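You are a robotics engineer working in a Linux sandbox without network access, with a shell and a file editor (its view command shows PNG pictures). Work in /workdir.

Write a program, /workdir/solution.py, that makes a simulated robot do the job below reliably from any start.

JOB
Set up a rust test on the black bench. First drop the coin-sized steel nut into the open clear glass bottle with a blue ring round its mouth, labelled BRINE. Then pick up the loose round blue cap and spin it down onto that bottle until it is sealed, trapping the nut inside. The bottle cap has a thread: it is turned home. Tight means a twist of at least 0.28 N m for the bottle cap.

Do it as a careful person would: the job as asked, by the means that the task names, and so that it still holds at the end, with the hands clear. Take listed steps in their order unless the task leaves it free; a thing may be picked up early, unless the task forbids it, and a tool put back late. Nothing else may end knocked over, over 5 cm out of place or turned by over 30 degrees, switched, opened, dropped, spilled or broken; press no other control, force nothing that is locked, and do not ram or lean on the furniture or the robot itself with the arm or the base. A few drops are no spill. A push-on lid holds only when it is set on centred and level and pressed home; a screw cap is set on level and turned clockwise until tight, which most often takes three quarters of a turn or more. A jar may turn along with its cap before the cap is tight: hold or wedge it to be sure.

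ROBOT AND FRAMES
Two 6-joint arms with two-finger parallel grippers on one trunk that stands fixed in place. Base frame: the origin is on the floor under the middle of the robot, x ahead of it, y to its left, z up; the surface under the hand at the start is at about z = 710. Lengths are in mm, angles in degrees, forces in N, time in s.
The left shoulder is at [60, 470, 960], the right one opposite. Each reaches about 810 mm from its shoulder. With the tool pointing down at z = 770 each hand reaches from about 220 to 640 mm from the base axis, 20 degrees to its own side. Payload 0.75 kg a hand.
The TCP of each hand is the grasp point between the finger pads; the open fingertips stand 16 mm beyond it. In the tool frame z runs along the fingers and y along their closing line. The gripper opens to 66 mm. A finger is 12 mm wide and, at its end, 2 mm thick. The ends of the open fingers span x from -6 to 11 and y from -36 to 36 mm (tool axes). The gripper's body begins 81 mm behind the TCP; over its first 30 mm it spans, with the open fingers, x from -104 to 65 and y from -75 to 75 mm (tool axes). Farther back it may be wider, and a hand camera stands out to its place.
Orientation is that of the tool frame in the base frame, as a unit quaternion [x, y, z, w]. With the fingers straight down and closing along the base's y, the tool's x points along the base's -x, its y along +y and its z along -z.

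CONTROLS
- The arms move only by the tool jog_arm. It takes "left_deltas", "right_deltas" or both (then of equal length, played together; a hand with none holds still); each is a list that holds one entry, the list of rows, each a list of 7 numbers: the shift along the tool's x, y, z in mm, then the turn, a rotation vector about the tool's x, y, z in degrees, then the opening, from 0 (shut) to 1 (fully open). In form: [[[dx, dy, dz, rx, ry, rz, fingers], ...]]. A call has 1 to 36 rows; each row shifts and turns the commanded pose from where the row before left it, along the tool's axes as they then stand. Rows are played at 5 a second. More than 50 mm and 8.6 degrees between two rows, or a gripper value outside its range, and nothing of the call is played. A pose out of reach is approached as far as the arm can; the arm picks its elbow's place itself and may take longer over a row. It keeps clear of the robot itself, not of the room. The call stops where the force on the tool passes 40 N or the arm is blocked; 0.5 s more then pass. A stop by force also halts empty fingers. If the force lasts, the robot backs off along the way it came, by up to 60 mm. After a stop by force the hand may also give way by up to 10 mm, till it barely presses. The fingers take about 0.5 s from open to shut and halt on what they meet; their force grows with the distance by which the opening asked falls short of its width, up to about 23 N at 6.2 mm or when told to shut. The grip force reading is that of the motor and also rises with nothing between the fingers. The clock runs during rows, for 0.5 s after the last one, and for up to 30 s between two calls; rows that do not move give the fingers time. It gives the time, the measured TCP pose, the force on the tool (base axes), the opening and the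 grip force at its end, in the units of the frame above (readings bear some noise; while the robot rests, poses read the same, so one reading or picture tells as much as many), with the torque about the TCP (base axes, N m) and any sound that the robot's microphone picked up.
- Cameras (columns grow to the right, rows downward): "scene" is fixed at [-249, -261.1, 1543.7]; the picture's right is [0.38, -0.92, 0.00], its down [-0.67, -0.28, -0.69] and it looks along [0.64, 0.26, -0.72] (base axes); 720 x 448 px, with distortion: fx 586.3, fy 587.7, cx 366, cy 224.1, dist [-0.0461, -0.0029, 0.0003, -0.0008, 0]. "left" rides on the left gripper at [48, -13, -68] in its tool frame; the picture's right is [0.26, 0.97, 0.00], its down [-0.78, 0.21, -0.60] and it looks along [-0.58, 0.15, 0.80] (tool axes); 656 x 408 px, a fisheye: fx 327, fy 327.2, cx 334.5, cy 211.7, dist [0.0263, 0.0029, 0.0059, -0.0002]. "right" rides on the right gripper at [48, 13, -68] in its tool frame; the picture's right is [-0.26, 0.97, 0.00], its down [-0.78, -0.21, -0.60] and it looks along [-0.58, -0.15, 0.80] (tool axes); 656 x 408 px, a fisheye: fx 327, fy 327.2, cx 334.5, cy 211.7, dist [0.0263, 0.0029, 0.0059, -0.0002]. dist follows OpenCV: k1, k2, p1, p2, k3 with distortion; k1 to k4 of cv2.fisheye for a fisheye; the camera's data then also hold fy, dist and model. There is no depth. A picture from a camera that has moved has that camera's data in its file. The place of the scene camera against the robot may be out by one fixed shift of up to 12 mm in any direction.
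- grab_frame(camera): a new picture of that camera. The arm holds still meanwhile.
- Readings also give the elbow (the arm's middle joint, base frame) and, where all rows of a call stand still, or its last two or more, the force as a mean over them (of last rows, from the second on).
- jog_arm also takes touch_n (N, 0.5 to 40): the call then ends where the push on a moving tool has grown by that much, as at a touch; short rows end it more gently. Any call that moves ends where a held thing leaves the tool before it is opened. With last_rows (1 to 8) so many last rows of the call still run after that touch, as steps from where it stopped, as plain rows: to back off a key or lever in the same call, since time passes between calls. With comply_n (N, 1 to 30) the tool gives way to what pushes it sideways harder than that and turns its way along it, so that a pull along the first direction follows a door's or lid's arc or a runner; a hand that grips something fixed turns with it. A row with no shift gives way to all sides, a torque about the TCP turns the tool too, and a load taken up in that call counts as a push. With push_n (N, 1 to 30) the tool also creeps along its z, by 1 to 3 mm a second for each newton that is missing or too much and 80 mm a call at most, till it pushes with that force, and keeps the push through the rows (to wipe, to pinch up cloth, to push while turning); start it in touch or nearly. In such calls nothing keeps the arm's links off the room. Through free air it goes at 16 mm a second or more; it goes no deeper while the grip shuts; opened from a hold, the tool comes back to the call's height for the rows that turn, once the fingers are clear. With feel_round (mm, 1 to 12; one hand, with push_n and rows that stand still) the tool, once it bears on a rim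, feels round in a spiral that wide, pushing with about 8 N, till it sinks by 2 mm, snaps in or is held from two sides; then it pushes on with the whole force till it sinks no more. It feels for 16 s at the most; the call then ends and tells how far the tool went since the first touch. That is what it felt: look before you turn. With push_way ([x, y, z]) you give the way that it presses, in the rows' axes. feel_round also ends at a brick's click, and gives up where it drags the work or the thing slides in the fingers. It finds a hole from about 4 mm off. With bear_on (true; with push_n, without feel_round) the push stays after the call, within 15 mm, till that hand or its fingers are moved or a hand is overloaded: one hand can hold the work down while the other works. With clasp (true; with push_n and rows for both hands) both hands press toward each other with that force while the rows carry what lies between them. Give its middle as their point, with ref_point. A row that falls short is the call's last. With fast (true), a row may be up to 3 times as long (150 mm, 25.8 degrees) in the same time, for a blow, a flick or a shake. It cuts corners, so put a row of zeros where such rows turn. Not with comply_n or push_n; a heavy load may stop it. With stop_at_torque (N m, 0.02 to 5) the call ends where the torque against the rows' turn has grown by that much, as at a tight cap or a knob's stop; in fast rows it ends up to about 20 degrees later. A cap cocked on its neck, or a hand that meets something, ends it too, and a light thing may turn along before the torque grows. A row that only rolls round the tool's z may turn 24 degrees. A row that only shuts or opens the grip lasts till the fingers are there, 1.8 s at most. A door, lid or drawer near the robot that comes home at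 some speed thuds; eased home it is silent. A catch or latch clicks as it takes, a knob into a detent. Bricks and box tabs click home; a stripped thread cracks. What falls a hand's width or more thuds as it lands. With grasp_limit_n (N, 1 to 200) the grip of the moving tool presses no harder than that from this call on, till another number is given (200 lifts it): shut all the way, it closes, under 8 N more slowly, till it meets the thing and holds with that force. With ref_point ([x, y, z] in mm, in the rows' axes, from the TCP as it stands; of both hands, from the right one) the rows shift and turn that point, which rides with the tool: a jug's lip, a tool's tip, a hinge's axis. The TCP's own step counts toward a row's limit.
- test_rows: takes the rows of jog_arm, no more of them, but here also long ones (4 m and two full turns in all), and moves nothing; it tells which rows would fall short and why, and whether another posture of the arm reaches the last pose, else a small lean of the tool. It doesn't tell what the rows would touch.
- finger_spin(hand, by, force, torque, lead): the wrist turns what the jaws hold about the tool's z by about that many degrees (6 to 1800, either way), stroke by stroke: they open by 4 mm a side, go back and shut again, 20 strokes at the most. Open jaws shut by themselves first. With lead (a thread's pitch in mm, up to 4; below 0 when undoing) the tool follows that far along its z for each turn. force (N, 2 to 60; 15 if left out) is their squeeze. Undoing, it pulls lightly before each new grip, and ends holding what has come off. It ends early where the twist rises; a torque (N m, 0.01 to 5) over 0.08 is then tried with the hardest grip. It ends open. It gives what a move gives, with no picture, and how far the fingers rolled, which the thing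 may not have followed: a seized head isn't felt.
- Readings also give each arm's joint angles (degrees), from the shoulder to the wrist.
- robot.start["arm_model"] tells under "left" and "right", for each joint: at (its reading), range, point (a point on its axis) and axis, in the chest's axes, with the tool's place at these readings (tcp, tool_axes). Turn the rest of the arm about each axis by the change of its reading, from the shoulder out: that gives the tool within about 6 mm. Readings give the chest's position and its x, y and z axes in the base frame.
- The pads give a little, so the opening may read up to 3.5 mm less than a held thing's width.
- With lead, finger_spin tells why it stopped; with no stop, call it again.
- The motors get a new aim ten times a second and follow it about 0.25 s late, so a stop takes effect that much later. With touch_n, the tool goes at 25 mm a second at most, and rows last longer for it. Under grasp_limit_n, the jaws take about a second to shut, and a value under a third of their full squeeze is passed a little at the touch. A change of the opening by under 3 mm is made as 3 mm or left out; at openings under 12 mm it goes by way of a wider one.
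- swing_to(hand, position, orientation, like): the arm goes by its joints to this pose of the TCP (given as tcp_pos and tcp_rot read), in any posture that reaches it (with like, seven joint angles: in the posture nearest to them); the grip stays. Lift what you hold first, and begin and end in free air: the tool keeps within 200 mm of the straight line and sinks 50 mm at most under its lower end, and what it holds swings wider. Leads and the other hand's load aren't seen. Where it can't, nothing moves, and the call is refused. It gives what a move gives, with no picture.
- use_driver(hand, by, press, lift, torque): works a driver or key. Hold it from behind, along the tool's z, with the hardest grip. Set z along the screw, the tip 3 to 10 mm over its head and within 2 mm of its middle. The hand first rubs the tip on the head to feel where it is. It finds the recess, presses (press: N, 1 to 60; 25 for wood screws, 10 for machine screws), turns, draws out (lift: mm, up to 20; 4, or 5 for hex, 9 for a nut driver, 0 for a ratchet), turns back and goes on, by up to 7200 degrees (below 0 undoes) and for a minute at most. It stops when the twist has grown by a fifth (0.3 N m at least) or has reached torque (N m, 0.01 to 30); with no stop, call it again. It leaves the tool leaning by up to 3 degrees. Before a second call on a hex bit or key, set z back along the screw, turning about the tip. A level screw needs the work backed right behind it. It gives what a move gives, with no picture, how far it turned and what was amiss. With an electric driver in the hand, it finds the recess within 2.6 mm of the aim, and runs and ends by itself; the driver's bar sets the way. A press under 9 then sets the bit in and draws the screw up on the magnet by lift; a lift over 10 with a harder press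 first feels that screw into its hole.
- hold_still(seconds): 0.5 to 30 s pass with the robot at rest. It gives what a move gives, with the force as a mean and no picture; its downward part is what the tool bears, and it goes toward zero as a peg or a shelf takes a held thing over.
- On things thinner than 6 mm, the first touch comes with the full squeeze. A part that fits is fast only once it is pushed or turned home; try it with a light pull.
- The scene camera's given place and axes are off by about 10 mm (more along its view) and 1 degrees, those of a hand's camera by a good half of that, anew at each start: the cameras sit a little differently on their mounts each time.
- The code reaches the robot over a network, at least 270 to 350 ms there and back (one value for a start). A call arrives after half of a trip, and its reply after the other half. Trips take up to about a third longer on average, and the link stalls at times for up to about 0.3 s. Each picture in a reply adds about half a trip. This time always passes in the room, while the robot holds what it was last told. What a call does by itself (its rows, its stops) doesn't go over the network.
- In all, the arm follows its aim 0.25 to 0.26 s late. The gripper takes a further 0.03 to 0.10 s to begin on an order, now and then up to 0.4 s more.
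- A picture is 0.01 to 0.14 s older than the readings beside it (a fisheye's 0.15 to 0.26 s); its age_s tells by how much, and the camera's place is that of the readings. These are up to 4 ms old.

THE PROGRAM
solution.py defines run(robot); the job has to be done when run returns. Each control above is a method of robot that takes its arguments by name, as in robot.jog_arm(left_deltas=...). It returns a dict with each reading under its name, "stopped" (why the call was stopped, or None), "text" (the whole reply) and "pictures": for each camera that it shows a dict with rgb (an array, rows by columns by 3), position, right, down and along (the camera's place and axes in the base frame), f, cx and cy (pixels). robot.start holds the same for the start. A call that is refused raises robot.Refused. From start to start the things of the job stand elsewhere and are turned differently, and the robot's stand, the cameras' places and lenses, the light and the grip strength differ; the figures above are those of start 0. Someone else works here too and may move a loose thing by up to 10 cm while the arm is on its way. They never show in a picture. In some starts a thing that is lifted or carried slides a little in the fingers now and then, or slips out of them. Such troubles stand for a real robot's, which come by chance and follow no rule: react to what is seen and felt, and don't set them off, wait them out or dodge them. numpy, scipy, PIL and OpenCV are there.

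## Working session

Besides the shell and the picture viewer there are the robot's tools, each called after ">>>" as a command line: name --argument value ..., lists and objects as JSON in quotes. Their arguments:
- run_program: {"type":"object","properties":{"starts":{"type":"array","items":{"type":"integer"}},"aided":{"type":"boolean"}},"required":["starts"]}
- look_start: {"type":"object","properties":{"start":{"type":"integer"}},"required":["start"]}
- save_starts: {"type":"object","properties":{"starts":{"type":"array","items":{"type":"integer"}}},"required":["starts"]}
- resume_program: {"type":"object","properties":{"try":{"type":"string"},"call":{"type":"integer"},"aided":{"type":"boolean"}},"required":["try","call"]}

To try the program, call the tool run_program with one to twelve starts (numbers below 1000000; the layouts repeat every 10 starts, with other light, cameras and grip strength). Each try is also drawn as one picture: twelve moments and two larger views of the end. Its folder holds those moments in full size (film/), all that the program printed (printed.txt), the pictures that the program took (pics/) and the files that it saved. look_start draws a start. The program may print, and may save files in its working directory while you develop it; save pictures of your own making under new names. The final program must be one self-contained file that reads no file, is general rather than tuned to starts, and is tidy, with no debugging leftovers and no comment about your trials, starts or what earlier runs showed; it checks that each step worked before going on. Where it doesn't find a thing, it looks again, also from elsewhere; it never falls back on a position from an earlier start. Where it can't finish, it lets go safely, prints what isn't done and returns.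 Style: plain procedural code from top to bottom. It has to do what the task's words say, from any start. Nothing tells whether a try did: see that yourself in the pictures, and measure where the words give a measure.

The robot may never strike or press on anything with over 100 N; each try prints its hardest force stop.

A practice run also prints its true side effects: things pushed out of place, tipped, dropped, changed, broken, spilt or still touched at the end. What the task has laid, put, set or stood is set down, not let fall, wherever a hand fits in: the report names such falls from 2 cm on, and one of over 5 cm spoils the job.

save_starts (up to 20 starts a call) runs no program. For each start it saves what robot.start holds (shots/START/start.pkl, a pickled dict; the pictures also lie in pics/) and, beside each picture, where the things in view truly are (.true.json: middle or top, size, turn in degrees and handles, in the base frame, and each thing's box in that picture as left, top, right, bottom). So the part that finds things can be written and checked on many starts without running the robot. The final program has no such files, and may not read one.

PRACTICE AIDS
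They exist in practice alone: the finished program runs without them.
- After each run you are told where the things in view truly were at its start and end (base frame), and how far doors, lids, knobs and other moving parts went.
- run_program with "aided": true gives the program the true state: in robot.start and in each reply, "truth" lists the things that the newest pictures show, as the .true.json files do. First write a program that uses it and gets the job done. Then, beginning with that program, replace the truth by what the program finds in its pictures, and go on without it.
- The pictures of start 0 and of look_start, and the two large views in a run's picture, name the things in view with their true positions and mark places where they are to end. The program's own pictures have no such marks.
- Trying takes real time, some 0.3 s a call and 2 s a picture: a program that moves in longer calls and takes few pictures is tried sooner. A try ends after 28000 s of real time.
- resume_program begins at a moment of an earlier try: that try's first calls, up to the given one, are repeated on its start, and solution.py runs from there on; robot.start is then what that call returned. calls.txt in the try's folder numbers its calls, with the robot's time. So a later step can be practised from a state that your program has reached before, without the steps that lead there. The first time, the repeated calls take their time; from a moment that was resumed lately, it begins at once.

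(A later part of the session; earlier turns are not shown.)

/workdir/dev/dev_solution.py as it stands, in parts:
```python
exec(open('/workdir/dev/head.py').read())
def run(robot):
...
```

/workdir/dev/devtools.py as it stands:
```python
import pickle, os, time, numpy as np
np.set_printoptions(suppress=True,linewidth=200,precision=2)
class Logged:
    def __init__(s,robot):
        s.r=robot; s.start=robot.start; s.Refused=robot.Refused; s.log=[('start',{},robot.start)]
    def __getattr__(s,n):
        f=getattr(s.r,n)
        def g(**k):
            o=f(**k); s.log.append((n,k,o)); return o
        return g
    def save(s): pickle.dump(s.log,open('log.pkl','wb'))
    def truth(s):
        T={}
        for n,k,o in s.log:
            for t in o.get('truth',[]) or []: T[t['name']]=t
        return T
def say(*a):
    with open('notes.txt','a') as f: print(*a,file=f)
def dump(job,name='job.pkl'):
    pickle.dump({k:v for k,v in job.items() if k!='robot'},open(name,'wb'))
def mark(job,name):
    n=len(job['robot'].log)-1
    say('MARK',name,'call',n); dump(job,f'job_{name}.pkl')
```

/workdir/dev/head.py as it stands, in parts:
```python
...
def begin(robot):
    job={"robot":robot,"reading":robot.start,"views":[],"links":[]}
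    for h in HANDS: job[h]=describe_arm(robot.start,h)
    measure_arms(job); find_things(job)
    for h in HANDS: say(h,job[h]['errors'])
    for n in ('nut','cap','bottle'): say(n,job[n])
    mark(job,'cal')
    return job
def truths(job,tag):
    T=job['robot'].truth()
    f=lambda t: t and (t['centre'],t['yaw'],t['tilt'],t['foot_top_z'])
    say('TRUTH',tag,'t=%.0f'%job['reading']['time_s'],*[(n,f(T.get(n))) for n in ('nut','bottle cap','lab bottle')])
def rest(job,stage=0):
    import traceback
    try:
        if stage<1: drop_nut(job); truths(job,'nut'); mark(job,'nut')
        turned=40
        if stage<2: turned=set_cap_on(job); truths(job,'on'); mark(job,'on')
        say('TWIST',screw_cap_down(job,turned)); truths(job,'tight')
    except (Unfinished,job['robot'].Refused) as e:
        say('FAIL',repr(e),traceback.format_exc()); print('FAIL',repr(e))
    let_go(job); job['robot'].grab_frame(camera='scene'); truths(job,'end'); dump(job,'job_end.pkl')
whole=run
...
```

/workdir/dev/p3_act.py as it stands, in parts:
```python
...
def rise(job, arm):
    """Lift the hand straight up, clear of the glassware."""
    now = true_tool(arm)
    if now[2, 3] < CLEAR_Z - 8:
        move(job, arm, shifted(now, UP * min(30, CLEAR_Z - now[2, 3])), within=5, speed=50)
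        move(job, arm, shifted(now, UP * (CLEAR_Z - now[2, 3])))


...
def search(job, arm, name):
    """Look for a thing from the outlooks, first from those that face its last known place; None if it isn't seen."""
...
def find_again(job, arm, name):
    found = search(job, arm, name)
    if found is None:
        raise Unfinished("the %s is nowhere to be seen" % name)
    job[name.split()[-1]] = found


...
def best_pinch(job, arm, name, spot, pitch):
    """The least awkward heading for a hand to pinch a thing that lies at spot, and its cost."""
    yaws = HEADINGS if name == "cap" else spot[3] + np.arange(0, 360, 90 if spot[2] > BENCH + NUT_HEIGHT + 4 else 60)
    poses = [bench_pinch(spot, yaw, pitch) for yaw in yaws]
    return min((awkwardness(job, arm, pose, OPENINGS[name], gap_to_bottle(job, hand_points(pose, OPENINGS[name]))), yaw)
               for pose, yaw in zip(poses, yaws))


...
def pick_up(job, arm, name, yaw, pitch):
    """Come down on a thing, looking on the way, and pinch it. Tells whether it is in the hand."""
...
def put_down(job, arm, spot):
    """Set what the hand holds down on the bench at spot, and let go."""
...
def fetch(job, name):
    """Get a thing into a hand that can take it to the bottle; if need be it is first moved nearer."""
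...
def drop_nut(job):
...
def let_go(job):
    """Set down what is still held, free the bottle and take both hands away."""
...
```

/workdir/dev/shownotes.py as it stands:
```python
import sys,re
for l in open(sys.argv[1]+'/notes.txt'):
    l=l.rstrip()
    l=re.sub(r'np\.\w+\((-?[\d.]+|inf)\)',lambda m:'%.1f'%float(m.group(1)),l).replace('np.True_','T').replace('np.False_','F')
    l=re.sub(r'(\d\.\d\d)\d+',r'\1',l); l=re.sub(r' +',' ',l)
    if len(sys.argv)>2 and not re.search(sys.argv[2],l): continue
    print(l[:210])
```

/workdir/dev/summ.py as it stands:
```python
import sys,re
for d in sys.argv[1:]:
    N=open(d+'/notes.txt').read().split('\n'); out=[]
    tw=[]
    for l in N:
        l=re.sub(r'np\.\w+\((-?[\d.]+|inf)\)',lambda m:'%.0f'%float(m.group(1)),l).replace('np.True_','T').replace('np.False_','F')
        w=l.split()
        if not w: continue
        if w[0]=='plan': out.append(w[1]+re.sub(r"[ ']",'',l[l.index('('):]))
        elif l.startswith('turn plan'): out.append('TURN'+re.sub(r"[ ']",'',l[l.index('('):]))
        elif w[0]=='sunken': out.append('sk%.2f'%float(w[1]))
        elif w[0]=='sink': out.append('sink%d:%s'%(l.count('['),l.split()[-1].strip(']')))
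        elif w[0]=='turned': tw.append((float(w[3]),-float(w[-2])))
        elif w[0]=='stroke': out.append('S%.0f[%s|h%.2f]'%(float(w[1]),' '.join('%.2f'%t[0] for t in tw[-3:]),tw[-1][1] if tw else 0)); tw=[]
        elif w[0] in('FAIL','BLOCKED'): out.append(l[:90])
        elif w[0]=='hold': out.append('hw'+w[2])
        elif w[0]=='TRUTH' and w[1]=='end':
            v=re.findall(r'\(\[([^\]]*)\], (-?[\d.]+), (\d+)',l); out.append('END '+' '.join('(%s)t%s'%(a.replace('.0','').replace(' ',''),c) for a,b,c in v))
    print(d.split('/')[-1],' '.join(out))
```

>>> run_program --starts '[10,11,12,17,18,19,20,21]' --aided true

```text
start 10: the program ran to its end; ended at 654 s after 300 calls; force stops 0; side effects: none; picture: runs/029_start10/film.png
truly, at the start (base frame, mm): nut middle [319.0, -261.0, 714.0], turned -38.0 degrees; lab bottle middle [279.0, -83.0, 780.0], turned 129.0 degrees; bottle cap middle [300.0, 70.0, 718.0], turned -90.0 degrees; marker pen middle [471.0, 97.0, 719.0], turned -176.0 degrees; marker cap middle [476.0, 46.0, 718.0], turned -176.0 degrees; stirrer plate heat dial middle [573.0, 95.0, 760.0], turned to 270.0 degrees (shut 270.0, open 0.0); stirrer plate stir dial middle [573.0, 5.0, 760.0], turned to 0.0 degrees (shut 0.0, open 180.0); conical flask middle [530.0, -120.0, 782.0], turned -90.0 degrees; small lab beaker middle [561.0, 221.0, 748.0], turned -120.0 degrees; medium lab beaker middle [510.0, 310.0, 757.0], turned -80.0 degrees; blue bottle cap middle [660.0, 350.0, 878.0], turned -90.0 degrees
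truly, at the end (base frame, mm): lab bottle middle [277.0, -83.0, 780.0], turned 127.0 degrees; bottle cap middle [277.0, -83.0, 846.0], turned 16.0 degrees; medium lab beaker middle [510.0, 310.0, 757.0], turned -80.0 degrees; first strip end middle [470.0, 404.0, 711.0], turned to 0.0 degrees (shut 0.0, open 90.0); pad of report forms middle [490.0, -390.0, 714.0], turned -85.0 degrees; petri dish middle [500.0, -240.0, 717.0], turned -90.0 degrees; small lab beaker middle [561.0, 221.0, 748.0], turned -120.0 degrees; aluminium strip middle [470.0, 454.0, 711.0], turned -90.0 degrees; second strip end middle [501.0, 419.0, 711.0], turned to 0.0 degrees (shut 0.0, open 90.0); blue bottle cap middle [660.0, 350.0, 878.0], turned -90.0 degrees; marker pen middle [471.0, 97.0, 719.0], turned -176.0 degrees; conical flask middle [530.0, -120.0, 782.0], turned -90.0 degrees; third strip end middle [538.0, 407.0, 711.0], turned to 0.0 degrees (shut 0.0, open 90.0); aluminium strip middle [501.0, 469.0, 711.0], turned -90.0 degrees; aluminium strip middle [538.0, 457.0, 711.0], turned -90.0 degrees; spent specimen piece middle [465.0, 525.0, 711.0], turned -180.0 degrees
truly, parts that move: stirrer plate heat dial turns from 270 (shut) to 0 (open) degrees: 270 at the start, 270 to 270 on the way, 270 at the end; stirrer plate stir dial turns from 0 (shut) to 180 (open) degrees: 0 at the start, 0 to 0 on the way, 0 at the end; first strip end turns from 0 (shut) to 90 (open) degrees: 0 at the start, 0 to 0 on the way, 0 at the end; second strip end turns from 0 (shut) to 90 (open) degrees: 0 at the start, 0 to 0 on the way, 0 at the end; third strip end turns from 0 (shut) to 90 (open) degrees: 0 at the start, 0 to 0 on the way, 0 at the end; green buffer plunger slides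 from 0 (shut) to 19 (open) mm: -0 at the start, -0 to -0 on the way, -0 at the end; fourth strip end turns from 0 (shut) to 90 (open) degrees: 0 at the start, 0 to 0 on the way, 0 at the end; lab balance tare button slides from 0 (shut) to 2 (open) mm: -0 at the start, -0 to -0 on the way, -0 at the end
Done: the nut is in the bottle and the cap is tight, at a twist of 0.63 N m as read.

start 11: the program ran to its end; ended at 605 s after 278 calls; force stops 0; side effects: none; picture: runs/029_start11/film.png
truly, at the start (base frame, mm): nut middle [317.0, -183.0, 714.0], turned 170.0 degrees; lab bottle middle [257.0, -18.0, 780.0], turned 13.0 degrees; bottle cap middle [300.0, 120.0, 718.0], turned -90.0 degrees; marker cap middle [476.0, 96.0, 718.0], turned -176.0 degrees; petri dish middle [500.0, -190.0, 717.0], turned -90.0 degrees; marker pen middle [471.0, 147.0, 719.0], turned -176.0 degrees; pad of report forms middle [490.0, -340.0, 714.0], turned -85.0 degrees; conical flask middle [530.0, -70.0, 782.0], turned -90.0 degrees; stirrer plate heat dial middle [573.0, 145.0, 760.0], turned to 270.0 degrees (shut 270.0, open 0.0); stirrer plate stir dial middle [573.0, 55.0, 760.0], turned to 0.0 degrees (shut 0.0, open 180.0); lab balance tare button middle [641.0, -350.0, 771.0], slid to -0.0 (shut 0.0, open 2.0); small lab beaker middle [561.0, 271.0, 748.0], turned -120.0 degrees; medium lab beaker middle [510.0, 360.0, 757.0], turned -80.0 degrees; measuring cylinder middle [700.0, -90.0, 835.0], turned -90.0 degrees; lab balance side door middle [760.0, -392.0, 902.0], slid to 0.0 (shut 0.0, open 108.0)
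truly, at the end (base frame, mm): lab bottle middle [257.0, -18.0, 780.0], turned 7.0 degrees; bottle cap middle [257.0, -18.0, 846.0], turned 25.0 degrees; medium lab beaker middle [510.0, 360.0, 757.0], turned -80.0 degrees; pad of report forms middle [490.0, -340.0, 714.0], turned -85.0 degrees; marker pen middle [471.0, 147.0, 719.0], turned -176.0 degrees; petri dish middle [500.0, -190.0, 717.0], turned -90.0 degrees; small lab beaker middle [561.0, 271.0, 748.0], turned -120.0 degrees; first strip end middle [470.0, 454.0, 711.0], turned to 0.0 degrees (shut 0.0, open 90.0); marker cap middle [476.0, 96.0, 718.0], turned -176.0 degrees; blue bottle cap middle [660.0, 400.0, 878.0], turned -90.0 degrees; second strip end middle [501.0, 469.0, 711.0], turned to 0.0 degrees (shut 0.0, open 90.0); aluminium strip middle [470.0, 504.0, 711.0], turned -90.0 degrees; stirrer plate heat dial middle [573.0, 145.0, 760.0], turned to 270.0 degrees (shut 270.0, open 0.0); conical flask middle [530.0, -70.0, 782.0], turned -90.0 degrees; third strip end middle [538.0, 457.0, 711.0], turned to 0.0 degrees (shut 0.0, open 90.0); lab balance tare button middle [641.0, -350.0, 771.0], slid to -0.0 (shut 0.0, open 2.0)
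truly, parts that move: stirrer plate heat dial turns from 270 (shut) to 0 (open) degrees: 270 at the start, 270 to 270 on the way, 270 at the end; stirrer plate stir dial turns from 0 (shut) to 180 (open) degrees: 0 at the start, 0 to 0 on the way, 0 at the end; lab balance tare button slides from 0 (shut) to 2 (open) mm: -0 at the start, -0 to -0 on the way, -0 at the end; lab balance side door slides from 0 (shut) to 108 (open) mm: 0 at the start, 0 to 0 on the way, 0 at the end; first strip end turns from 0 (shut) to 90 (open) degrees: 0 at the start, 0 to 0 on the way, 0 at the end; second strip end turns from 0 (shut) to 90 (open) degrees: 0 at the start, 0 to 0 on the way, 0 at the end; third strip end turns from 0 (shut) to 90 (open) degrees: 0 at the start, 0 to 0 on the way, 0 at the end; fourth strip end turns from 0 (shut) to 90 (open) degrees: 0 at the start, 0 to 0 on the way, 0 at the end
Done: the nut is in the bottle and the cap is tight, at a twist of 0.56 N m as read.

start 12: the program ran to its end; ended at 618 s after 289 calls; force stops 0; side effects: none; picture: runs/029_start12/film.png
truly, at the start (base frame, mm): nut middle [476.0, -195.0, 714.0], turned -100.0 degrees; lab bottle middle [323.0, -117.0, 780.0], turned 156.0 degrees; bottle cap middle [350.0, 70.0, 718.0], turned -90.0 degrees; marker cap middle [526.0, 46.0, 718.0], turned -176.0 degrees; marker pen middle [521.0, 97.0, 719.0], turned -176.0 degrees; petri dish middle [550.0, -240.0, 717.0], turned -90.0 degrees; conical flask middle [580.0, -120.0, 782.0], turned -90.0 degrees; stirrer plate stir dial middle [623.0, 5.0, 760.0], turned to 0.0 degrees (shut 0.0, open 180.0); stirrer plate heat dial middle [623.0, 95.0, 760.0], turned to 270.0 degrees (shut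 270.0, open 0.0); pad of report forms middle [540.0, -390.0, 714.0], turned -85.0 degrees; small lab beaker middle [611.0, 221.0, 748.0], turned -120.0 degrees; medium lab beaker middle [560.0, 310.0, 757.0], turned -80.0 degrees
truly, at the end (base frame, mm): lab bottle middle [318.0, -118.0, 780.0], turned 156.0 degrees; bottle cap middle [318.0, -118.0, 846.0], turned 21.0 degrees; medium lab beaker middle [560.0, 310.0, 757.0], turned -80.0 degrees; first strip end middle [520.0, 404.0, 711.0], turned to 0.0 degrees (shut 0.0, open 90.0); pad of report forms middle [540.0, -390.0, 714.0], turned -85.0 degrees; aluminium strip middle [520.0, 454.0, 711.0], turned -90.0 degrees; petri dish middle [550.0, -240.0, 717.0], turned -90.0 degrees; second strip end middle [551.0, 419.0, 711.0], turned to 0.0 degrees (shut 0.0, open 90.0); marker pen middle [521.0, 97.0, 719.0], turned -176.0 degrees; small lab beaker middle [611.0, 221.0, 748.0], turned -120.0 degrees; aluminium strip middle [551.0, 469.0, 711.0], turned -90.0 degrees; conical flask middle [580.0, -120.0, 782.0], turned -90.0 degrees; third strip end middle [588.0, 407.0, 711.0], turned to 0.0 degrees (shut 0.0, open 90.0); spent specimen piece middle [515.0, 525.0, 711.0], turned -180.0 degrees; aluminium strip middle [588.0, 457.0, 711.0], turned -90.0 degrees; marker cap middle [526.0, 46.0, 718.0], turned -176.0 degrees
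truly, parts that move: stirrer plate stir dial turns from 0 (shut) to 180 (open) degrees: 0 at the start, 0 to 0 on the way, 0 at the end; stirrer plate heat dial turns from 270 (shut) to 0 (open) degrees: 270 at the start, 270 to 270 on the way, 270 at the end; first strip end turns from 0 (shut) to 90 (open) degrees: 0 at the start, 0 to 0 on the way, 0 at the end; second strip end turns from 0 (shut) to 90 (open) degrees: 0 at the start, 0 to 0 on the way, 0 at the end; third strip end turns from 0 (shut) to 90 (open) degrees: 0 at the start, 0 to 0 on the way, 0 at the end; fourth strip end turns from 0 (shut) to 90 (open) degrees: 0 at the start, 0 to 0 on the way, 0 at the end; lab balance tare button slides from 0 (shut) to 2 (open) mm: -0 at the start, -0 to -0 on the way, -0 at the end; green buffer plunger slides from 0 (shut) to 19 (open) mm: -0 at the start, -0 to -0 on the way, -0 at the end
Done: the nut is in the bottle and the cap is tight, at a twist of 0.66 N m as read.

start 17: the program ran to its end; ended at 644 s after 295 calls; force stops 0; side effects: none; picture: runs/029_start17/film.png
truly, at the start (base frame, mm): nut middle [339.0, -185.0, 714.0], turned 46.0 degrees; lab bottle middle [352.0, -87.0, 780.0], turned 145.0 degrees; bottle cap middle [300.0, 120.0, 718.0], turned -90.0 degrees; marker cap middle [476.0, 96.0, 718.0], turned -176.0 degrees; petri dish middle [500.0, -190.0, 717.0], turned -90.0 degrees; pad of report forms middle [490.0, -340.0, 714.0], turned -85.0 degrees; conical flask middle [530.0, -70.0, 782.0], turned -90.0 degrees; marker pen middle [471.0, 147.0, 719.0], turned -176.0 degrees; stirrer plate stir dial middle [573.0, 55.0, 760.0], turned to 0.0 degrees (shut 0.0, open 180.0); stirrer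 plate heat dial middle [573.0, 145.0, 760.0], turned to 270.0 degrees (shut 270.0, open 0.0); lab balance tare button middle [641.0, -350.0, 771.0], slid to -0.0 (shut 0.0, open 2.0); small lab beaker middle [561.0, 271.0, 748.0], turned -120.0 degrees; lab balance side door middle [760.0, -392.0, 902.0], slid to 0.0 (shut 0.0, open 108.0); measuring cylinder middle [700.0, -90.0, 835.0], turned -90.0 degrees; balance pan middle [761.0, -290.0, 803.0], turned -90.0 degrees; medium lab beaker middle [510.0, 360.0, 757.0], turned -80.0 degrees
truly, at the end (base frame, mm): lab bottle middle [356.0, -85.0, 780.0], turned 128.0 degrees; bottle cap middle [356.0, -85.0, 846.0], turned -8.0 degrees; medium lab beaker middle [510.0, 360.0, 757.0], turned -80.0 degrees; pad of report forms middle [490.0, -340.0, 714.0], turned -85.0 degrees; marker pen middle [471.0, 147.0, 719.0], turned -176.0 degrees; small lab beaker middle [561.0, 271.0, 748.0], turned -120.0 degrees; first strip end middle [470.0, 454.0, 711.0], turned to 0.0 degrees (shut 0.0, open 90.0); petri dish middle [500.0, -190.0, 717.0], turned -90.0 degrees; blue bottle cap middle [660.0, 400.0, 878.0], turned -90.0 degrees; marker cap middle [476.0, 96.0, 718.0], turned -176.0 degrees; second strip end middle [501.0, 469.0, 711.0], turned to 0.0 degrees (shut 0.0, open 90.0); aluminium strip middle [470.0, 504.0, 711.0], turned -90.0 degrees; stirrer plate heat dial middle [573.0, 145.0, 760.0], turned to 270.0 degrees (shut 270.0, open 0.0); third strip end middle [538.0, 457.0, 711.0], turned to 0.0 degrees (shut 0.0, open 90.0); conical flask middle [530.0, -70.0, 782.0], turned -90.0 degrees; aluminium strip middle [501.0, 519.0, 711.0], turned -90.0 degrees
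truly, parts that move: stirrer plate stir dial turns from 0 (shut) to 180 (open) degrees: 0 at the start, 0 to 0 on the way, 0 at the end; stirrer plate heat dial turns from 270 (shut) to 0 (open) degrees: 270 at the start, 270 to 270 on the way, 270 at the end; lab balance tare button slides from 0 (shut) to 2 (open) mm: -0 at the start, -0 to -0 on the way, -0 at the end; lab balance side door slides from 0 (shut) to 108 (open) mm: 0 at the start, 0 to 0 on the way, 0 at the end; first strip end turns from 0 (shut) to 90 (open) degrees: 0 at the start, 0 to 0 on the way, 0 at the end; second strip end turns from 0 (shut) to 90 (open) degrees: 0 at the start, 0 to 0 on the way, 0 at the end; third strip end turns from 0 (shut) to 90 (open) degrees: 0 at the start, 0 to 0 on the way, 0 at the end
Done: the nut is in the bottle and the cap is tight, at a twist of 0.60 N m as read.

start 18: the program ran to its end; ended at 620 s after 281 calls; force stops 0; side effects: none; picture: runs/029_start18/film.png
truly, at the start (base frame, mm): nut middle [383.0, -184.0, 714.0], turned -127.0 degrees; lab bottle middle [340.0, 6.0, 780.0], turned 95.0 degrees; bottle cap middle [350.0, 170.0, 718.0], turned -90.0 degrees; marker cap middle [526.0, 146.0, 718.0], turned -176.0 degrees; marker pen middle [521.0, 197.0, 719.0], turned -176.0 degrees; petri dish middle [550.0, -140.0, 717.0], turned -90.0 degrees; conical flask middle [580.0, -20.0, 782.0], turned -90.0 degrees; stirrer plate stir dial middle [623.0, 105.0, 760.0], turned to 0.0 degrees (shut 0.0, open 180.0); stirrer plate heat dial middle [623.0, 195.0, 760.0], turned to 270.0 degrees (shut 270.0, open 0.0); pad of report forms middle [540.0, -290.0, 714.0], turned -85.0 degrees; small lab beaker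 middle [611.0, 321.0, 748.0], turned -120.0 degrees
truly, at the end (base frame, mm): lab bottle middle [339.0, 7.0, 780.0], turned 90.0 degrees; bottle cap middle [339.0, 7.0, 846.0], turned 13.0 degrees; pad of report forms middle [540.0, -290.0, 714.0], turned -85.0 degrees; marker pen middle [521.0, 197.0, 719.0], turned -176.0 degrees; medium lab beaker middle [560.0, 410.0, 757.0], turned -80.0 degrees; marker cap middle [526.0, 146.0, 718.0], turned -176.0 degrees; small lab beaker middle [611.0, 321.0, 748.0], turned -120.0 degrees; petri dish middle [550.0, -140.0, 717.0], turned -90.0 degrees; first strip end middle [520.0, 504.0, 711.0], turned to 0.0 degrees (shut 0.0, open 90.0); stirrer plate heat dial middle [623.0, 195.0, 760.0], turned to 270.0 degrees (shut 270.0, open 0.0); second strip end middle [551.0, 519.0, 711.0], turned to 0.0 degrees (shut 0.0, open 90.0); aluminium strip middle [520.0, 554.0, 711.0], turned -90.0 degrees
truly, parts that move: stirrer plate stir dial turns from 0 (shut) to 180 (open) degrees: 0 at the start, 0 to 0 on the way, 0 at the end; stirrer plate heat dial turns from 270 (shut) to 0 (open) degrees: 270 at the start, 270 to 270 on the way, 270 at the end; first strip end turns from 0 (shut) to 90 (open) degrees: 0 at the start, 0 to 0 on the way, 0 at the end; second strip end turns from 0 (shut) to 90 (open) degrees: 0 at the start, 0 to 0 on the way, 0 at the end; third strip end turns from 0 (shut) to 90 (open) degrees: 0 at the start, 0 to 0 on the way, 0 at the end; lab balance tare button slides from 0 (shut) to 2 (open) mm: -0 at the start, -0 to -0 on the way, -0 at the end; lab balance side door slides from 0 (shut) to 108 (open) mm: 0 at the start, 0 to 0 on the way, 0 at the end
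Done: the nut is in the bottle and the cap is tight, at a twist of 0.60 N m as read.

start 19: the program ran to its end; ended at 633 s after 298 calls; force stops 0; side effects: none; picture: runs/029_start19/film.png
truly, at the start (base frame, mm): nut middle [265.0, -170.0, 714.0], turned 62.0 degrees; lab bottle middle [398.0, -75.0, 780.0], turned 15.0 degrees; bottle cap middle [300.0, 170.0, 718.0], turned -90.0 degrees; conical flask middle [530.0, -20.0, 782.0], turned -90.0 degrees; marker cap middle [476.0, 146.0, 718.0], turned -176.0 degrees; marker pen middle [471.0, 197.0, 719.0], turned -176.0 degrees; stirrer plate stir dial middle [573.0, 105.0, 760.0], turned to 0.0 degrees (shut 0.0, open 180.0); stirrer plate heat dial middle [573.0, 195.0, 760.0], turned to 270.0 degrees (shut 270.0, open 0.0)
truly, at the end (base frame, mm): lab bottle middle [396.0, -75.0, 780.0], turned 2.0 degrees; bottle cap middle [396.0, -75.0, 846.0], turned 51.0 degrees; marker pen middle [471.0, 197.0, 719.0], turned -176.0 degrees; medium lab beaker middle [510.0, 410.0, 757.0], turned -80.0 degrees; pad of report forms middle [490.0, -290.0, 714.0], turned -85.0 degrees; marker cap middle [476.0, 146.0, 718.0], turned -176.0 degrees; small lab beaker middle [561.0, 321.0, 748.0], turned -120.0 degrees; petri dish middle [500.0, -140.0, 717.0], turned -90.0 degrees; stirrer plate stir dial middle [573.0, 105.0, 760.0], turned to 0.0 degrees (shut 0.0, open 180.0); lab balance tare button middle [641.0, -300.0, 771.0], slid to -0.0 (shut 0.0, open 2.0)
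truly, parts that move: stirrer plate stir dial turns from 0 (shut) to 180 (open) degrees: 0 at the start, 0 to 0 on the way, 0 at the end; stirrer plate heat dial turns from 270 (shut) to 0 (open) degrees: 270 at the start, 270 to 270 on the way, 270 at the end; first strip end turns from 0 (shut) to 90 (open) degrees: 0 at the start, 0 to 0 on the way, 0 at the end; second strip end turns from 0 (shut) to 90 (open) degrees: 0 at the start, 0 to 0 on the way, 0 at the end; lab balance tare button slides from 0 (shut) to 2 (open) mm: -0 at the start, -0 to -0 on the way, -0 at the end; third strip end turns from 0 (shut) to 90 (open) degrees: 0 at the start, 0 to 0 on the way, 0 at the end; lab balance side door slides from 0 (shut) to 108 (open) mm: 0 at the start, 0 to 0 on the way, 0 at the end
Done: the nut is in the bottle and the cap is tight, at a twist of 0.58 N m as read.

start 20: the program ran to its end; ended at 577 s after 269 calls; force stops 0; side effects: none; picture: runs/029_start20/film.png
truly, at the start (base frame, mm): nut middle [319.0, -261.0, 714.0], turned -38.0 degrees; lab bottle middle [279.0, -83.0, 780.0], turned 129.0 degrees; bottle cap middle [300.0, 70.0, 718.0], turned -90.0 degrees; marker cap middle [476.0, 46.0, 718.0], turned -176.0 degrees; marker pen middle [471.0, 97.0, 719.0], turned -176.0 degrees; stirrer plate stir dial middle [573.0, 5.0, 760.0], turned to 0.0 degrees (shut 0.0, open 180.0); conical flask middle [530.0, -120.0, 782.0], turned -90.0 degrees; stirrer plate heat dial middle [573.0, 95.0, 760.0], turned to 270.0 degrees (shut 270.0, open 0.0); petri dish middle [500.0, -240.0, 717.0], turned -90.0 degrees; small lab beaker middle [561.0, 221.0, 748.0], turned -120.0 degrees
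truly, at the end (base frame, mm): lab bottle middle [272.0, -89.0, 780.0], turned 119.0 degrees; bottle cap middle [272.0, -89.0, 846.0], turned 6.0 degrees; medium lab beaker middle [510.0, 310.0, 757.0], turned -80.0 degrees; pad of report forms middle [490.0, -390.0, 714.0], turned -85.0 degrees; petri dish middle [500.0, -240.0, 717.0], turned -90.0 degrees; small lab beaker middle [561.0, 221.0, 748.0], turned -120.0 degrees; aluminium strip middle [470.0, 454.0, 711.0], turned -90.0 degrees; marker pen middle [471.0, 97.0, 719.0], turned -176.0 degrees; conical flask middle [530.0, -120.0, 782.0], turned -90.0 degrees; third strip end middle [538.0, 407.0, 711.0], turned to 0.0 degrees (shut 0.0, open 90.0); aluminium strip middle [501.0, 469.0, 711.0], turned -90.0 degrees; aluminium strip middle [538.0, 457.0, 711.0], turned -90.0 degrees; spent specimen piece middle [465.0, 525.0, 711.0], turned 180.0 degrees; fourth strip end middle [567.0, 414.0, 711.0], turned to 0.0 degrees (shut 0.0, open 90.0); stirrer plate heat dial middle [573.0, 95.0, 760.0], turned to 270.0 degrees (shut 270.0, open 0.0); specimen half middle [581.0, 526.0, 793.0], turned -142.0 degrees
truly, parts that move: stirrer plate stir dial turns from 0 (shut) to 180 (open) degrees: 0 at the start, 0 to 0 on the way, 0 at the end; stirrer plate heat dial turns from 270 (shut) to 0 (open) degrees: 270 at the start, 270 to 270 on the way, 270 at the end; first strip end turns from 0 (shut) to 90 (open) degrees: 0 at the start, 0 to 0 on the way, 0 at the end; second strip end turns from 0 (shut) to 90 (open) degrees: 0 at the start, 0 to 0 on the way, 0 at the end; third strip end turns from 0 (shut) to 90 (open) degrees: 0 at the start, 0 to 0 on the way, 0 at the end; green buffer plunger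 slides from 0 (shut) to 19 (open) mm: -0 at the start, -0 to -0 on the way, -0 at the end; fourth strip end turns from 0 (shut) to 90 (open) degrees: 0 at the start, 0 to 0 on the way, 0 at the end; lab balance tare button slides from 0 (shut) to 2 (open) mm: -0 at the start, -0 to -0 on the way, -0 at the end
Done: the nut is in the bottle and the cap is tight, at a twist of 0.62 N m as read.

start 21: the program ran to its end; ended at 578 s after 261 calls; force stops 0; side effects: none; picture: runs/029_start21/film.png
truly, at the start (base frame, mm): nut middle [317.0, -183.0, 714.0], turned 170.0 degrees; lab bottle middle [257.0, -18.0, 780.0], turned 13.0 degrees; bottle cap middle [300.0, 120.0, 718.0], turned -90.0 degrees; conical flask middle [530.0, -70.0, 782.0], turned -90.0 degrees; petri dish middle [500.0, -190.0, 717.0], turned -90.0 degrees; marker pen middle [471.0, 147.0, 719.0], turned -176.0 degrees; marker cap middle [476.0, 96.0, 718.0], turned -176.0 degrees; pad of report forms middle [490.0, -340.0, 714.0], turned -85.0 degrees; stirrer plate stir dial middle [573.0, 55.0, 760.0], turned to 0.0 degrees (shut 0.0, open 180.0); stirrer plate heat dial middle [573.0, 145.0, 760.0], turned to 270.0 degrees (shut 270.0, open 0.0); measuring cylinder middle [700.0, -90.0, 835.0], turned -90.0 degrees
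truly, at the end (base frame, mm): lab bottle middle [255.0, -18.0, 780.0], turned 7.0 degrees; bottle cap middle [255.0, -18.0, 846.0], turned 21.0 degrees; medium lab beaker middle [510.0, 360.0, 757.0], turned -80.0 degrees; pad of report forms middle [490.0, -340.0, 714.0], turned -85.0 degrees; marker pen middle [471.0, 147.0, 719.0], turned -176.0 degrees; petri dish middle [500.0, -190.0, 717.0], turned -90.0 degrees; small lab beaker middle [561.0, 271.0, 748.0], turned -120.0 degrees; first strip end middle [470.0, 454.0, 711.0], turned to 0.0 degrees (shut 0.0, open 90.0); marker cap middle [476.0, 96.0, 718.0], turned -176.0 degrees; blue bottle cap middle [660.0, 400.0, 878.0], turned -90.0 degrees; second strip end middle [501.0, 469.0, 711.0], turned to 0.0 degrees (shut 0.0, open 90.0); aluminium strip middle [470.0, 504.0, 711.0], turned -90.0 degrees; stirrer plate heat dial middle [573.0, 145.0, 760.0], turned to 270.0 degrees (shut 270.0, open 0.0); conical flask middle [530.0, -70.0, 782.0], turned -90.0 degrees; third strip end middle [538.0, 457.0, 711.0], turned to 0.0 degrees (shut 0.0, open 90.0); lab balance tare button middle [641.0, -350.0, 771.0], slid to -0.0 (shut 0.0, open 2.0)
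truly, parts that move: stirrer plate stir dial turns from 0 (shut) to 180 (open) degrees: 0 at the start, 0 to 0 on the way, 0 at the end; stirrer plate heat dial turns from 270 (shut) to 0 (open) degrees: 270 at the start, 270 to 270 on the way, 270 at the end; first strip end turns from 0 (shut) to 90 (open) degrees: 0 at the start, 0 to 0 on the way, 0 at the end; second strip end turns from 0 (shut) to 90 (open) degrees: 0 at the start, 0 to 0 on the way, 0 at the end; third strip end turns from 0 (shut) to 90 (open) degrees: 0 at the start, 0 to 0 on the way, 0 at the end; lab balance tare button slides from 0 (shut) to 2 (open) mm: -0 at the start, -0 to -0 on the way, -0 at the end; lab balance side door slides from 0 (shut) to 108 (open) mm: 0 at the start, 0 to 0 on the way, 0 at the end
Done: the nut is in the bottle and the cap is tight, at a twist of 0.59 N m as read.
```

```bash
cd /workdir && python3 dev/summ.py runs/029_*; for s in 10 11 12 17 18 19 20 21; do python3 dev/shownotes.py runs/029_start$s 'TRUTH nut|started' | cut -c1-150; done
```

```text
029_start10 nut(0,right,24,0,T) nut(18,right,149,12,T) sk0.84 cap(18,right,80,-14,T) sink5:-11.4 TURN(6,right,-160,0,280,-99) hw62.3 S262[0.08 0.42 0.63|h0.13] END (278,-83,718)t0 (277,-83,846)t0 (277,-83,780)t0
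029_start11 nut(0,right,51,0,T) nut(0,right,58,0,T) sk0.87 cap(1,left,-60,0,T) sink6:-10.5 TURN(7,left,70,0,280,106) hw62.0 S266[0.07 0.43 0.56|h0.23] END (256,-19,718)t0 (257,-18,846)t0 (257,-18,780)t0
029_start12 nut(188,right,19,-12,T) sk0.87 cap(25,right,70,-20,T) sink8:-10.1 TURN(6,right,-170,0,280,-96) hw61.7 S261[0.34 0.55 0.66|h0.47] END (319,-120,718)t0 (318,-118,846)t0 (318,-118,780)t0
029_start17 nut(18,right,286,24,T) sk0.85 cap(33,right,80,-26,T) sink7:-8.9 TURN(5,right,-170,0,280,-72) hw61.5 S280[0.36 0.51 0.60|h0.35] END (349,-88,718)t0 (356,-85,846)t0 (356,-85,780)t0
029_start18 nut(5,right,53,0,T) sk0.82 cap(1,left,-50,0,T) sink4:-10.6 TURN(6,left,80,0,280,90) hw62.2 S267[0.08 0.35 0.60|h0.29] END (338,7,718)t0 (339,7,846)t0 (339,7,780)t0
029_start19 nut(9,right,-3,12,T) sk0.84 cap(41,left,-80,-32,T) sink8:-10.7 TURN(5,right,-170,0,280,-68) hw62.6 S281[0.48 0.51 0.58|h0.40] END (397,-76,718)t0 (396,-75,846)t0 (396,-75,780)t0
029_start20 nut(0,right,24,0,T) sk0.82 cap(18,right,80,-14,T) sink5:-9.2 TURN(6,right,-160,0,280,-99) hw62.3 S276[0.25 0.46 0.62|h0.19] END (276,-83,718)t0 (272,-89,846)t0 (272,-89,780)t0
029_start21 nut(0,right,48,0,T) sk0.88 cap(1,left,-60,0,T) sink5:-11.3 TURN(7,left,70,0,280,106) hw61.6 S267[0.44 0.51 0.59|h0.28] END (253,-19,718)t0 (255,-18,846)t0 (255,-18,780)t0
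TRUTH nut t=325 ('nut', ([279.0, -84.0, 718.0], -121.0, 0, [714.0, 722.0])) ('bottle cap', ([300.0, 70.0, 718.0], -90.0, 0, [710.0, 726.0])) ('lab bot
 started [275.36 -77.22 854.32] [-4.2, -7.9, 9.7]
TRUTH nut t=304 ('nut', ([255.0, -19.0, 718.0], -174.0, 0, [714.0, 722.0])) ('bottle cap', ([300.0, 120.0, 718.0], -90.0, 0, [710.0, 726.0])) ('lab bo
 started [263.09 -19.17 854.87] [5.6, -14.1, 13.4]
TRUTH nut t=283 ('nut', ([323.0, -118.0, 718.0], -67.0, 0, [714.0, 722.0])) ('bottle cap', ([350.0, 70.0, 718.0], -90.0, 0, [710.0, 726.0])) ('lab bot
 started [ 326.15 -115.18 855.22] [-7.2, -13.1, 11.9]
TRUTH nut t=300 ('nut', ([347.0, -85.0, 718.0], 170.0, 0, [714.0, 722.0])) ('bottle cap', ([300.0, 120.0, 718.0], -90.0, 0, [710.0, 726.0])) ('lab bot
 started [354.23 -90.66 856.69] [-5.1, -10.8, 5.2]
TRUTH nut t=296 ('nut', ([338.0, 5.0, 718.0], -121.0, 0, [714.0, 722.0])) ('bottle cap', ([350.0, 170.0, 718.0], -90.0, 0, [710.0, 726.0])) ('lab bott
 started [340.1 4.07 854.66] [-0.1, 1.6, 5.8]
TRUTH nut t=289 ('nut', ([398.0, -74.0, 718.0], 107.0, 0, [714.0, 722.0])) ('bottle cap', ([300.0, 170.0, 718.0], -90.0, 0, [710.0, 726.0])) ('lab bot
 started [398.97 -68.85 854.93] [-4.4, 5.4, 3.2]
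TRUTH nut t=259 ('nut', ([280.0, -84.0, 718.0], 0.0, 0, [714.0, 722.0])) ('bottle cap', ([300.0, 70.0, 718.0], -90.0, 0, [710.0, 726.0])) ('lab bottle
 started [274.17 -78.31 856.63] [3.9, 7.2, 10.3]
TRUTH nut t=270 ('nut', ([254.0, -19.0, 718.0], -174.0, 0, [714.0, 722.0])) ('bottle cap', ([300.0, 120.0, 718.0], -90.0, 0, [710.0, 726.0])) ('lab bo
 started [261.21 -19.09 854.11] [-0.6, 3.2, 13.0]
```

View /workdir/runs/029_start20/film.png

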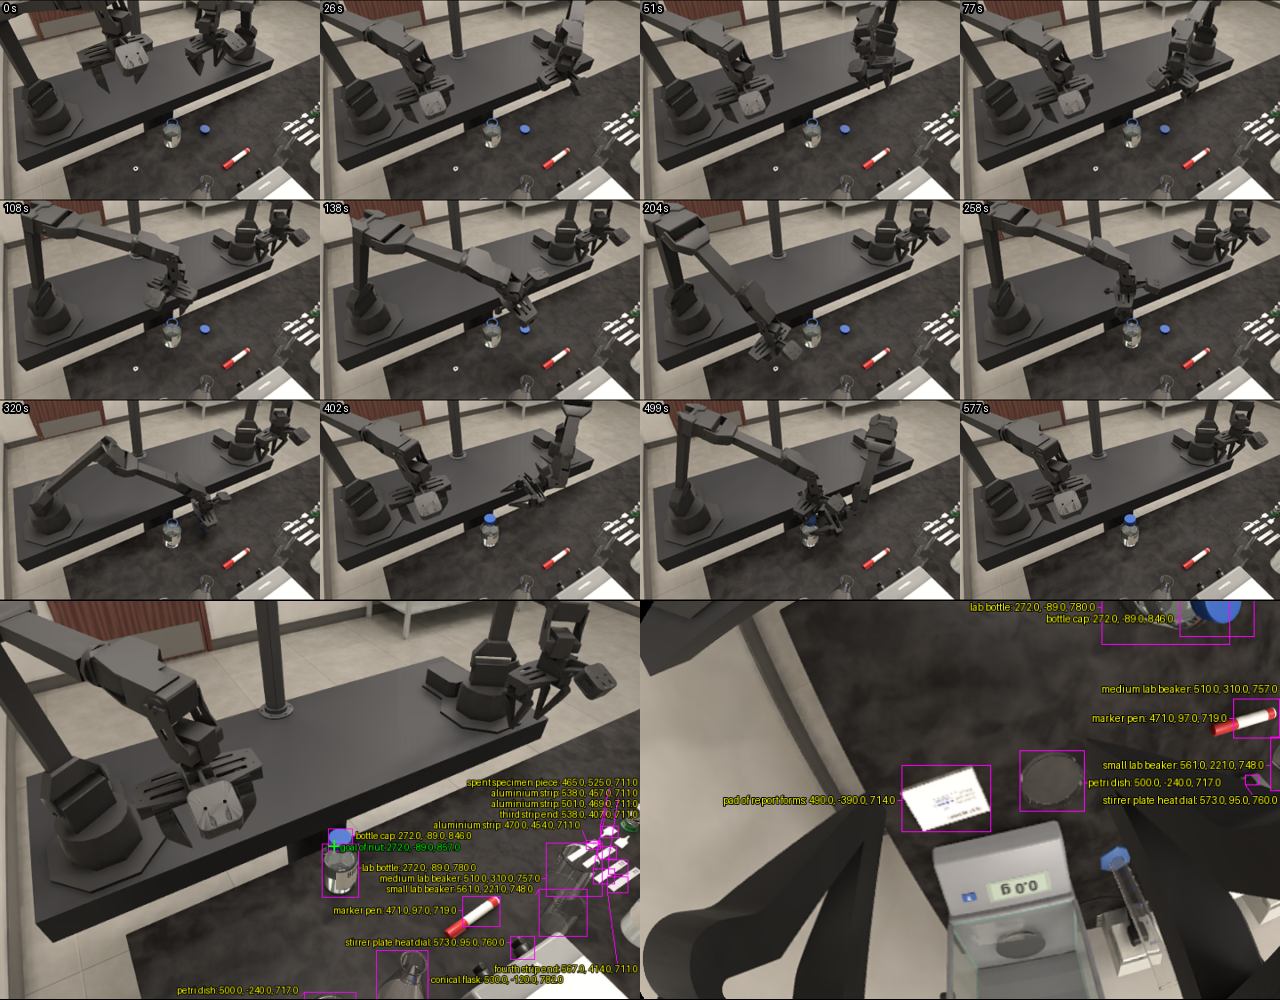

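```bash
cd /workdir && cat > dev/t27.py <<'E'
import pickle,sys,numpy as np,re
for d in sys.argv[1:]:
    try: L=pickle.load(open(d+'/log.pkl','rb'))
    except Exception: continue
    last={}; out=[]; rd=L[0][2]
    for i,(n,k,o) in enumerate(L):
        if 'left_tcp_pos' in o: rd=o
        for key in o:
            if 'sound' in key or 'hear' in key: out.append((i,key,o[key]))
        m=re.search(r'(?i)(sound|thud|click|crack)[^\n]*',o.get('text',''))
        if m: out.append((i,m.group(0)))
        if o.get('stopped'): out.append((i,'STOP',o['stopped'][:50]))
        for t in o.get('truth',[]) or []:
            nm=t['name']
            if nm in('nut','bottle cap','lab bottle'):
                c=np.array(t['centre'])
                if nm in last and np.linalg.norm(c-last[nm])>12 and abs(c[2]-last[nm][2])<1.5 and (c[2]<719 or nm=='lab bottle'): out.append((i,'t%.0f'%rd['time_s'],nm,last[nm].tolist(),c.tolist()))
                last[nm]=c
    print(d,out)
E
python3 dev/t27.py runs/02[1259]_*
```

```text
runs/021_start1 [(92, 't202', 'nut', [317.0, -183.0, 714.0], [265.0, -229.0, 714.0]), (256, 'STOP', 'stopped in row 8 (right hand): the held thing left')]
runs/021_start4 [(112, 'heard', 'thud'), (112, 'thud'), (112, 'STOP', 'stopped in row 18 (right hand): the held thing lef')]
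runs/021_start8 [(279, 'STOP', 'stopped in row 8 (right hand): the held thing left')]
runs/022_start0 [(237, 'STOP', 'stopped in row 8 (left hand): the held thing left ')]
runs/022_start2 [(178, 't378', 'nut', [326.0, -131.0, 719.0], [318.0, -113.0, 718.0]), (178, 't378', 'lab bottle', [322.0, -121.0, 781.0], [316.0, -110.0, 780.0])]
runs/022_start3 [(95, 't217', 'nut', [264.0, -193.0, 714.0], [237.0, -106.0, 714.0])]
runs/022_start5 [(329, 'STOP', 'stopped in row 7 (right hand): the held thing left'), (349, 'STOP', 'stopped in row 5 (right hand): the held thing left')]
runs/022_start6 [(262, 'STOP', 'stopped in row 8 (right hand): the held thing left')]
runs/022_start7 [(106, 't231', 'nut', [339.0, -185.0, 714.0], [398.0, -197.0, 714.0]), (295, 'STOP', 'stopped in row 8 (left hand): the held thing left ')]
runs/022_start9 []
runs/025_start13 [(287, 'STOP', 'stopped in row 8 (right hand): the held thing left')]
runs/025_start14 [(269, 'STOP', 'stopped in row 8 (right hand): the held thing left')]
runs/025_start15 [(292, 'STOP', 'stopped in row 8 (left hand): the held thing left ')]
runs/025_start16 []
runs/025_start24 [(273, 'STOP', 'stopped in row 8 (right hand): the held thing left')]
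runs/025_start25 [(376, 'STOP', 'stopped in row 8 (left hand): the held thing left ')]
runs/029_start10 [(100, 't230', 'nut', [319.0, -261.0, 714.0], [392.0, -224.0, 714.0]), (283, 'STOP', 'stopped in row 8 (left hand): the held thing left ')]
runs/029_start11 [(92, 't212', 'nut', [317.0, -183.0, 714.0], [356.0, -140.0, 714.0]), (266, 'STOP', 'stopped in row 8 (right hand): the held thing left')]
runs/029_start12 []
runs/029_start17 [(282, 'STOP', 'stopped in row 8 (left hand): the held thing left ')]
runs/029_start18 [(266, 'STOP', 'stopped in row 8 (right hand): the held thing left')]
runs/029_start19 [(285, 'STOP', 'stopped in row 8 (left hand): the held thing left ')]
runs/029_start20 [(253, 'STOP', 'stopped in row 8 (left hand): the held thing left ')]
runs/029_start21 [(248, 'STOP', 'stopped in row 8 (right hand): the held thing left')]
```

```bash
cd /workdir && cat > solution.py <<'E'
exec(open('/workdir/dev/head.py').read())
SPOTS={(264,-193):[(200,-150),(192,-215),(215,-110)],(339,-185):[(362,-142),(400,-140),(300,-112),(425,-165)],(412,-125):[(432,-68),(455,-75),(470,-75)],(427,-74):[(462,-30),(465,-85),(478,-122),(345,-30)],(476,-195):[(520,-170),(500,-125),(490,-280)]}
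def run(robot):
    robot=Logged(robot)
    try:
        job=begin(robot)
        home=min(SPOTS,key=lambda k:np.linalg.norm(job['nut'][:2]-k))
        T=robot.truth(); off=job['nut'][:2]-T['nut']['centre'][:2]
        for n,xy in enumerate(SPOTS[home]):
            spot=np.r_[xy+off,718,17*n]
            c,hand,pitch=min((best_pinch(job,job[h],'nut',spot,p)[0]+best_pinch(job,job[h],'nut',job['nut'],p)[0],h,p) for h in HANDS for p in (0,12,-12,24,-24,36,48))
            say('SPOT',xy,c,hand,pitch)
            if c==np.inf: continue
            arm=job[hand]
            for k in range(3):
                if pick_up(job,arm,'nut',best_pinch(job,arm,'nut',job['nut'],pitch)[1],pitch): break
            else: say('no pick'); continue
            put_down(job,arm,spot); find_again(job,arm,'nut'); truths(job,'put')
            if n==len(SPOTS[home])-1: break
            arm=fetch(job,'nut'); rise(job,arm)
            put_down(job,arm,np.r_[home+off,718,0]); find_again(job,arm,'nut'); truths(job,'back')
        drop_nut(job); truths(job,'nut')
    except Unfinished as e: say('FAIL',e,__import__('traceback').format_exc()); truths(job,'fail')
    finally: let_go(job); dump(job,'job_end.pkl'); robot.save()
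E
```

```text
(no output)
```

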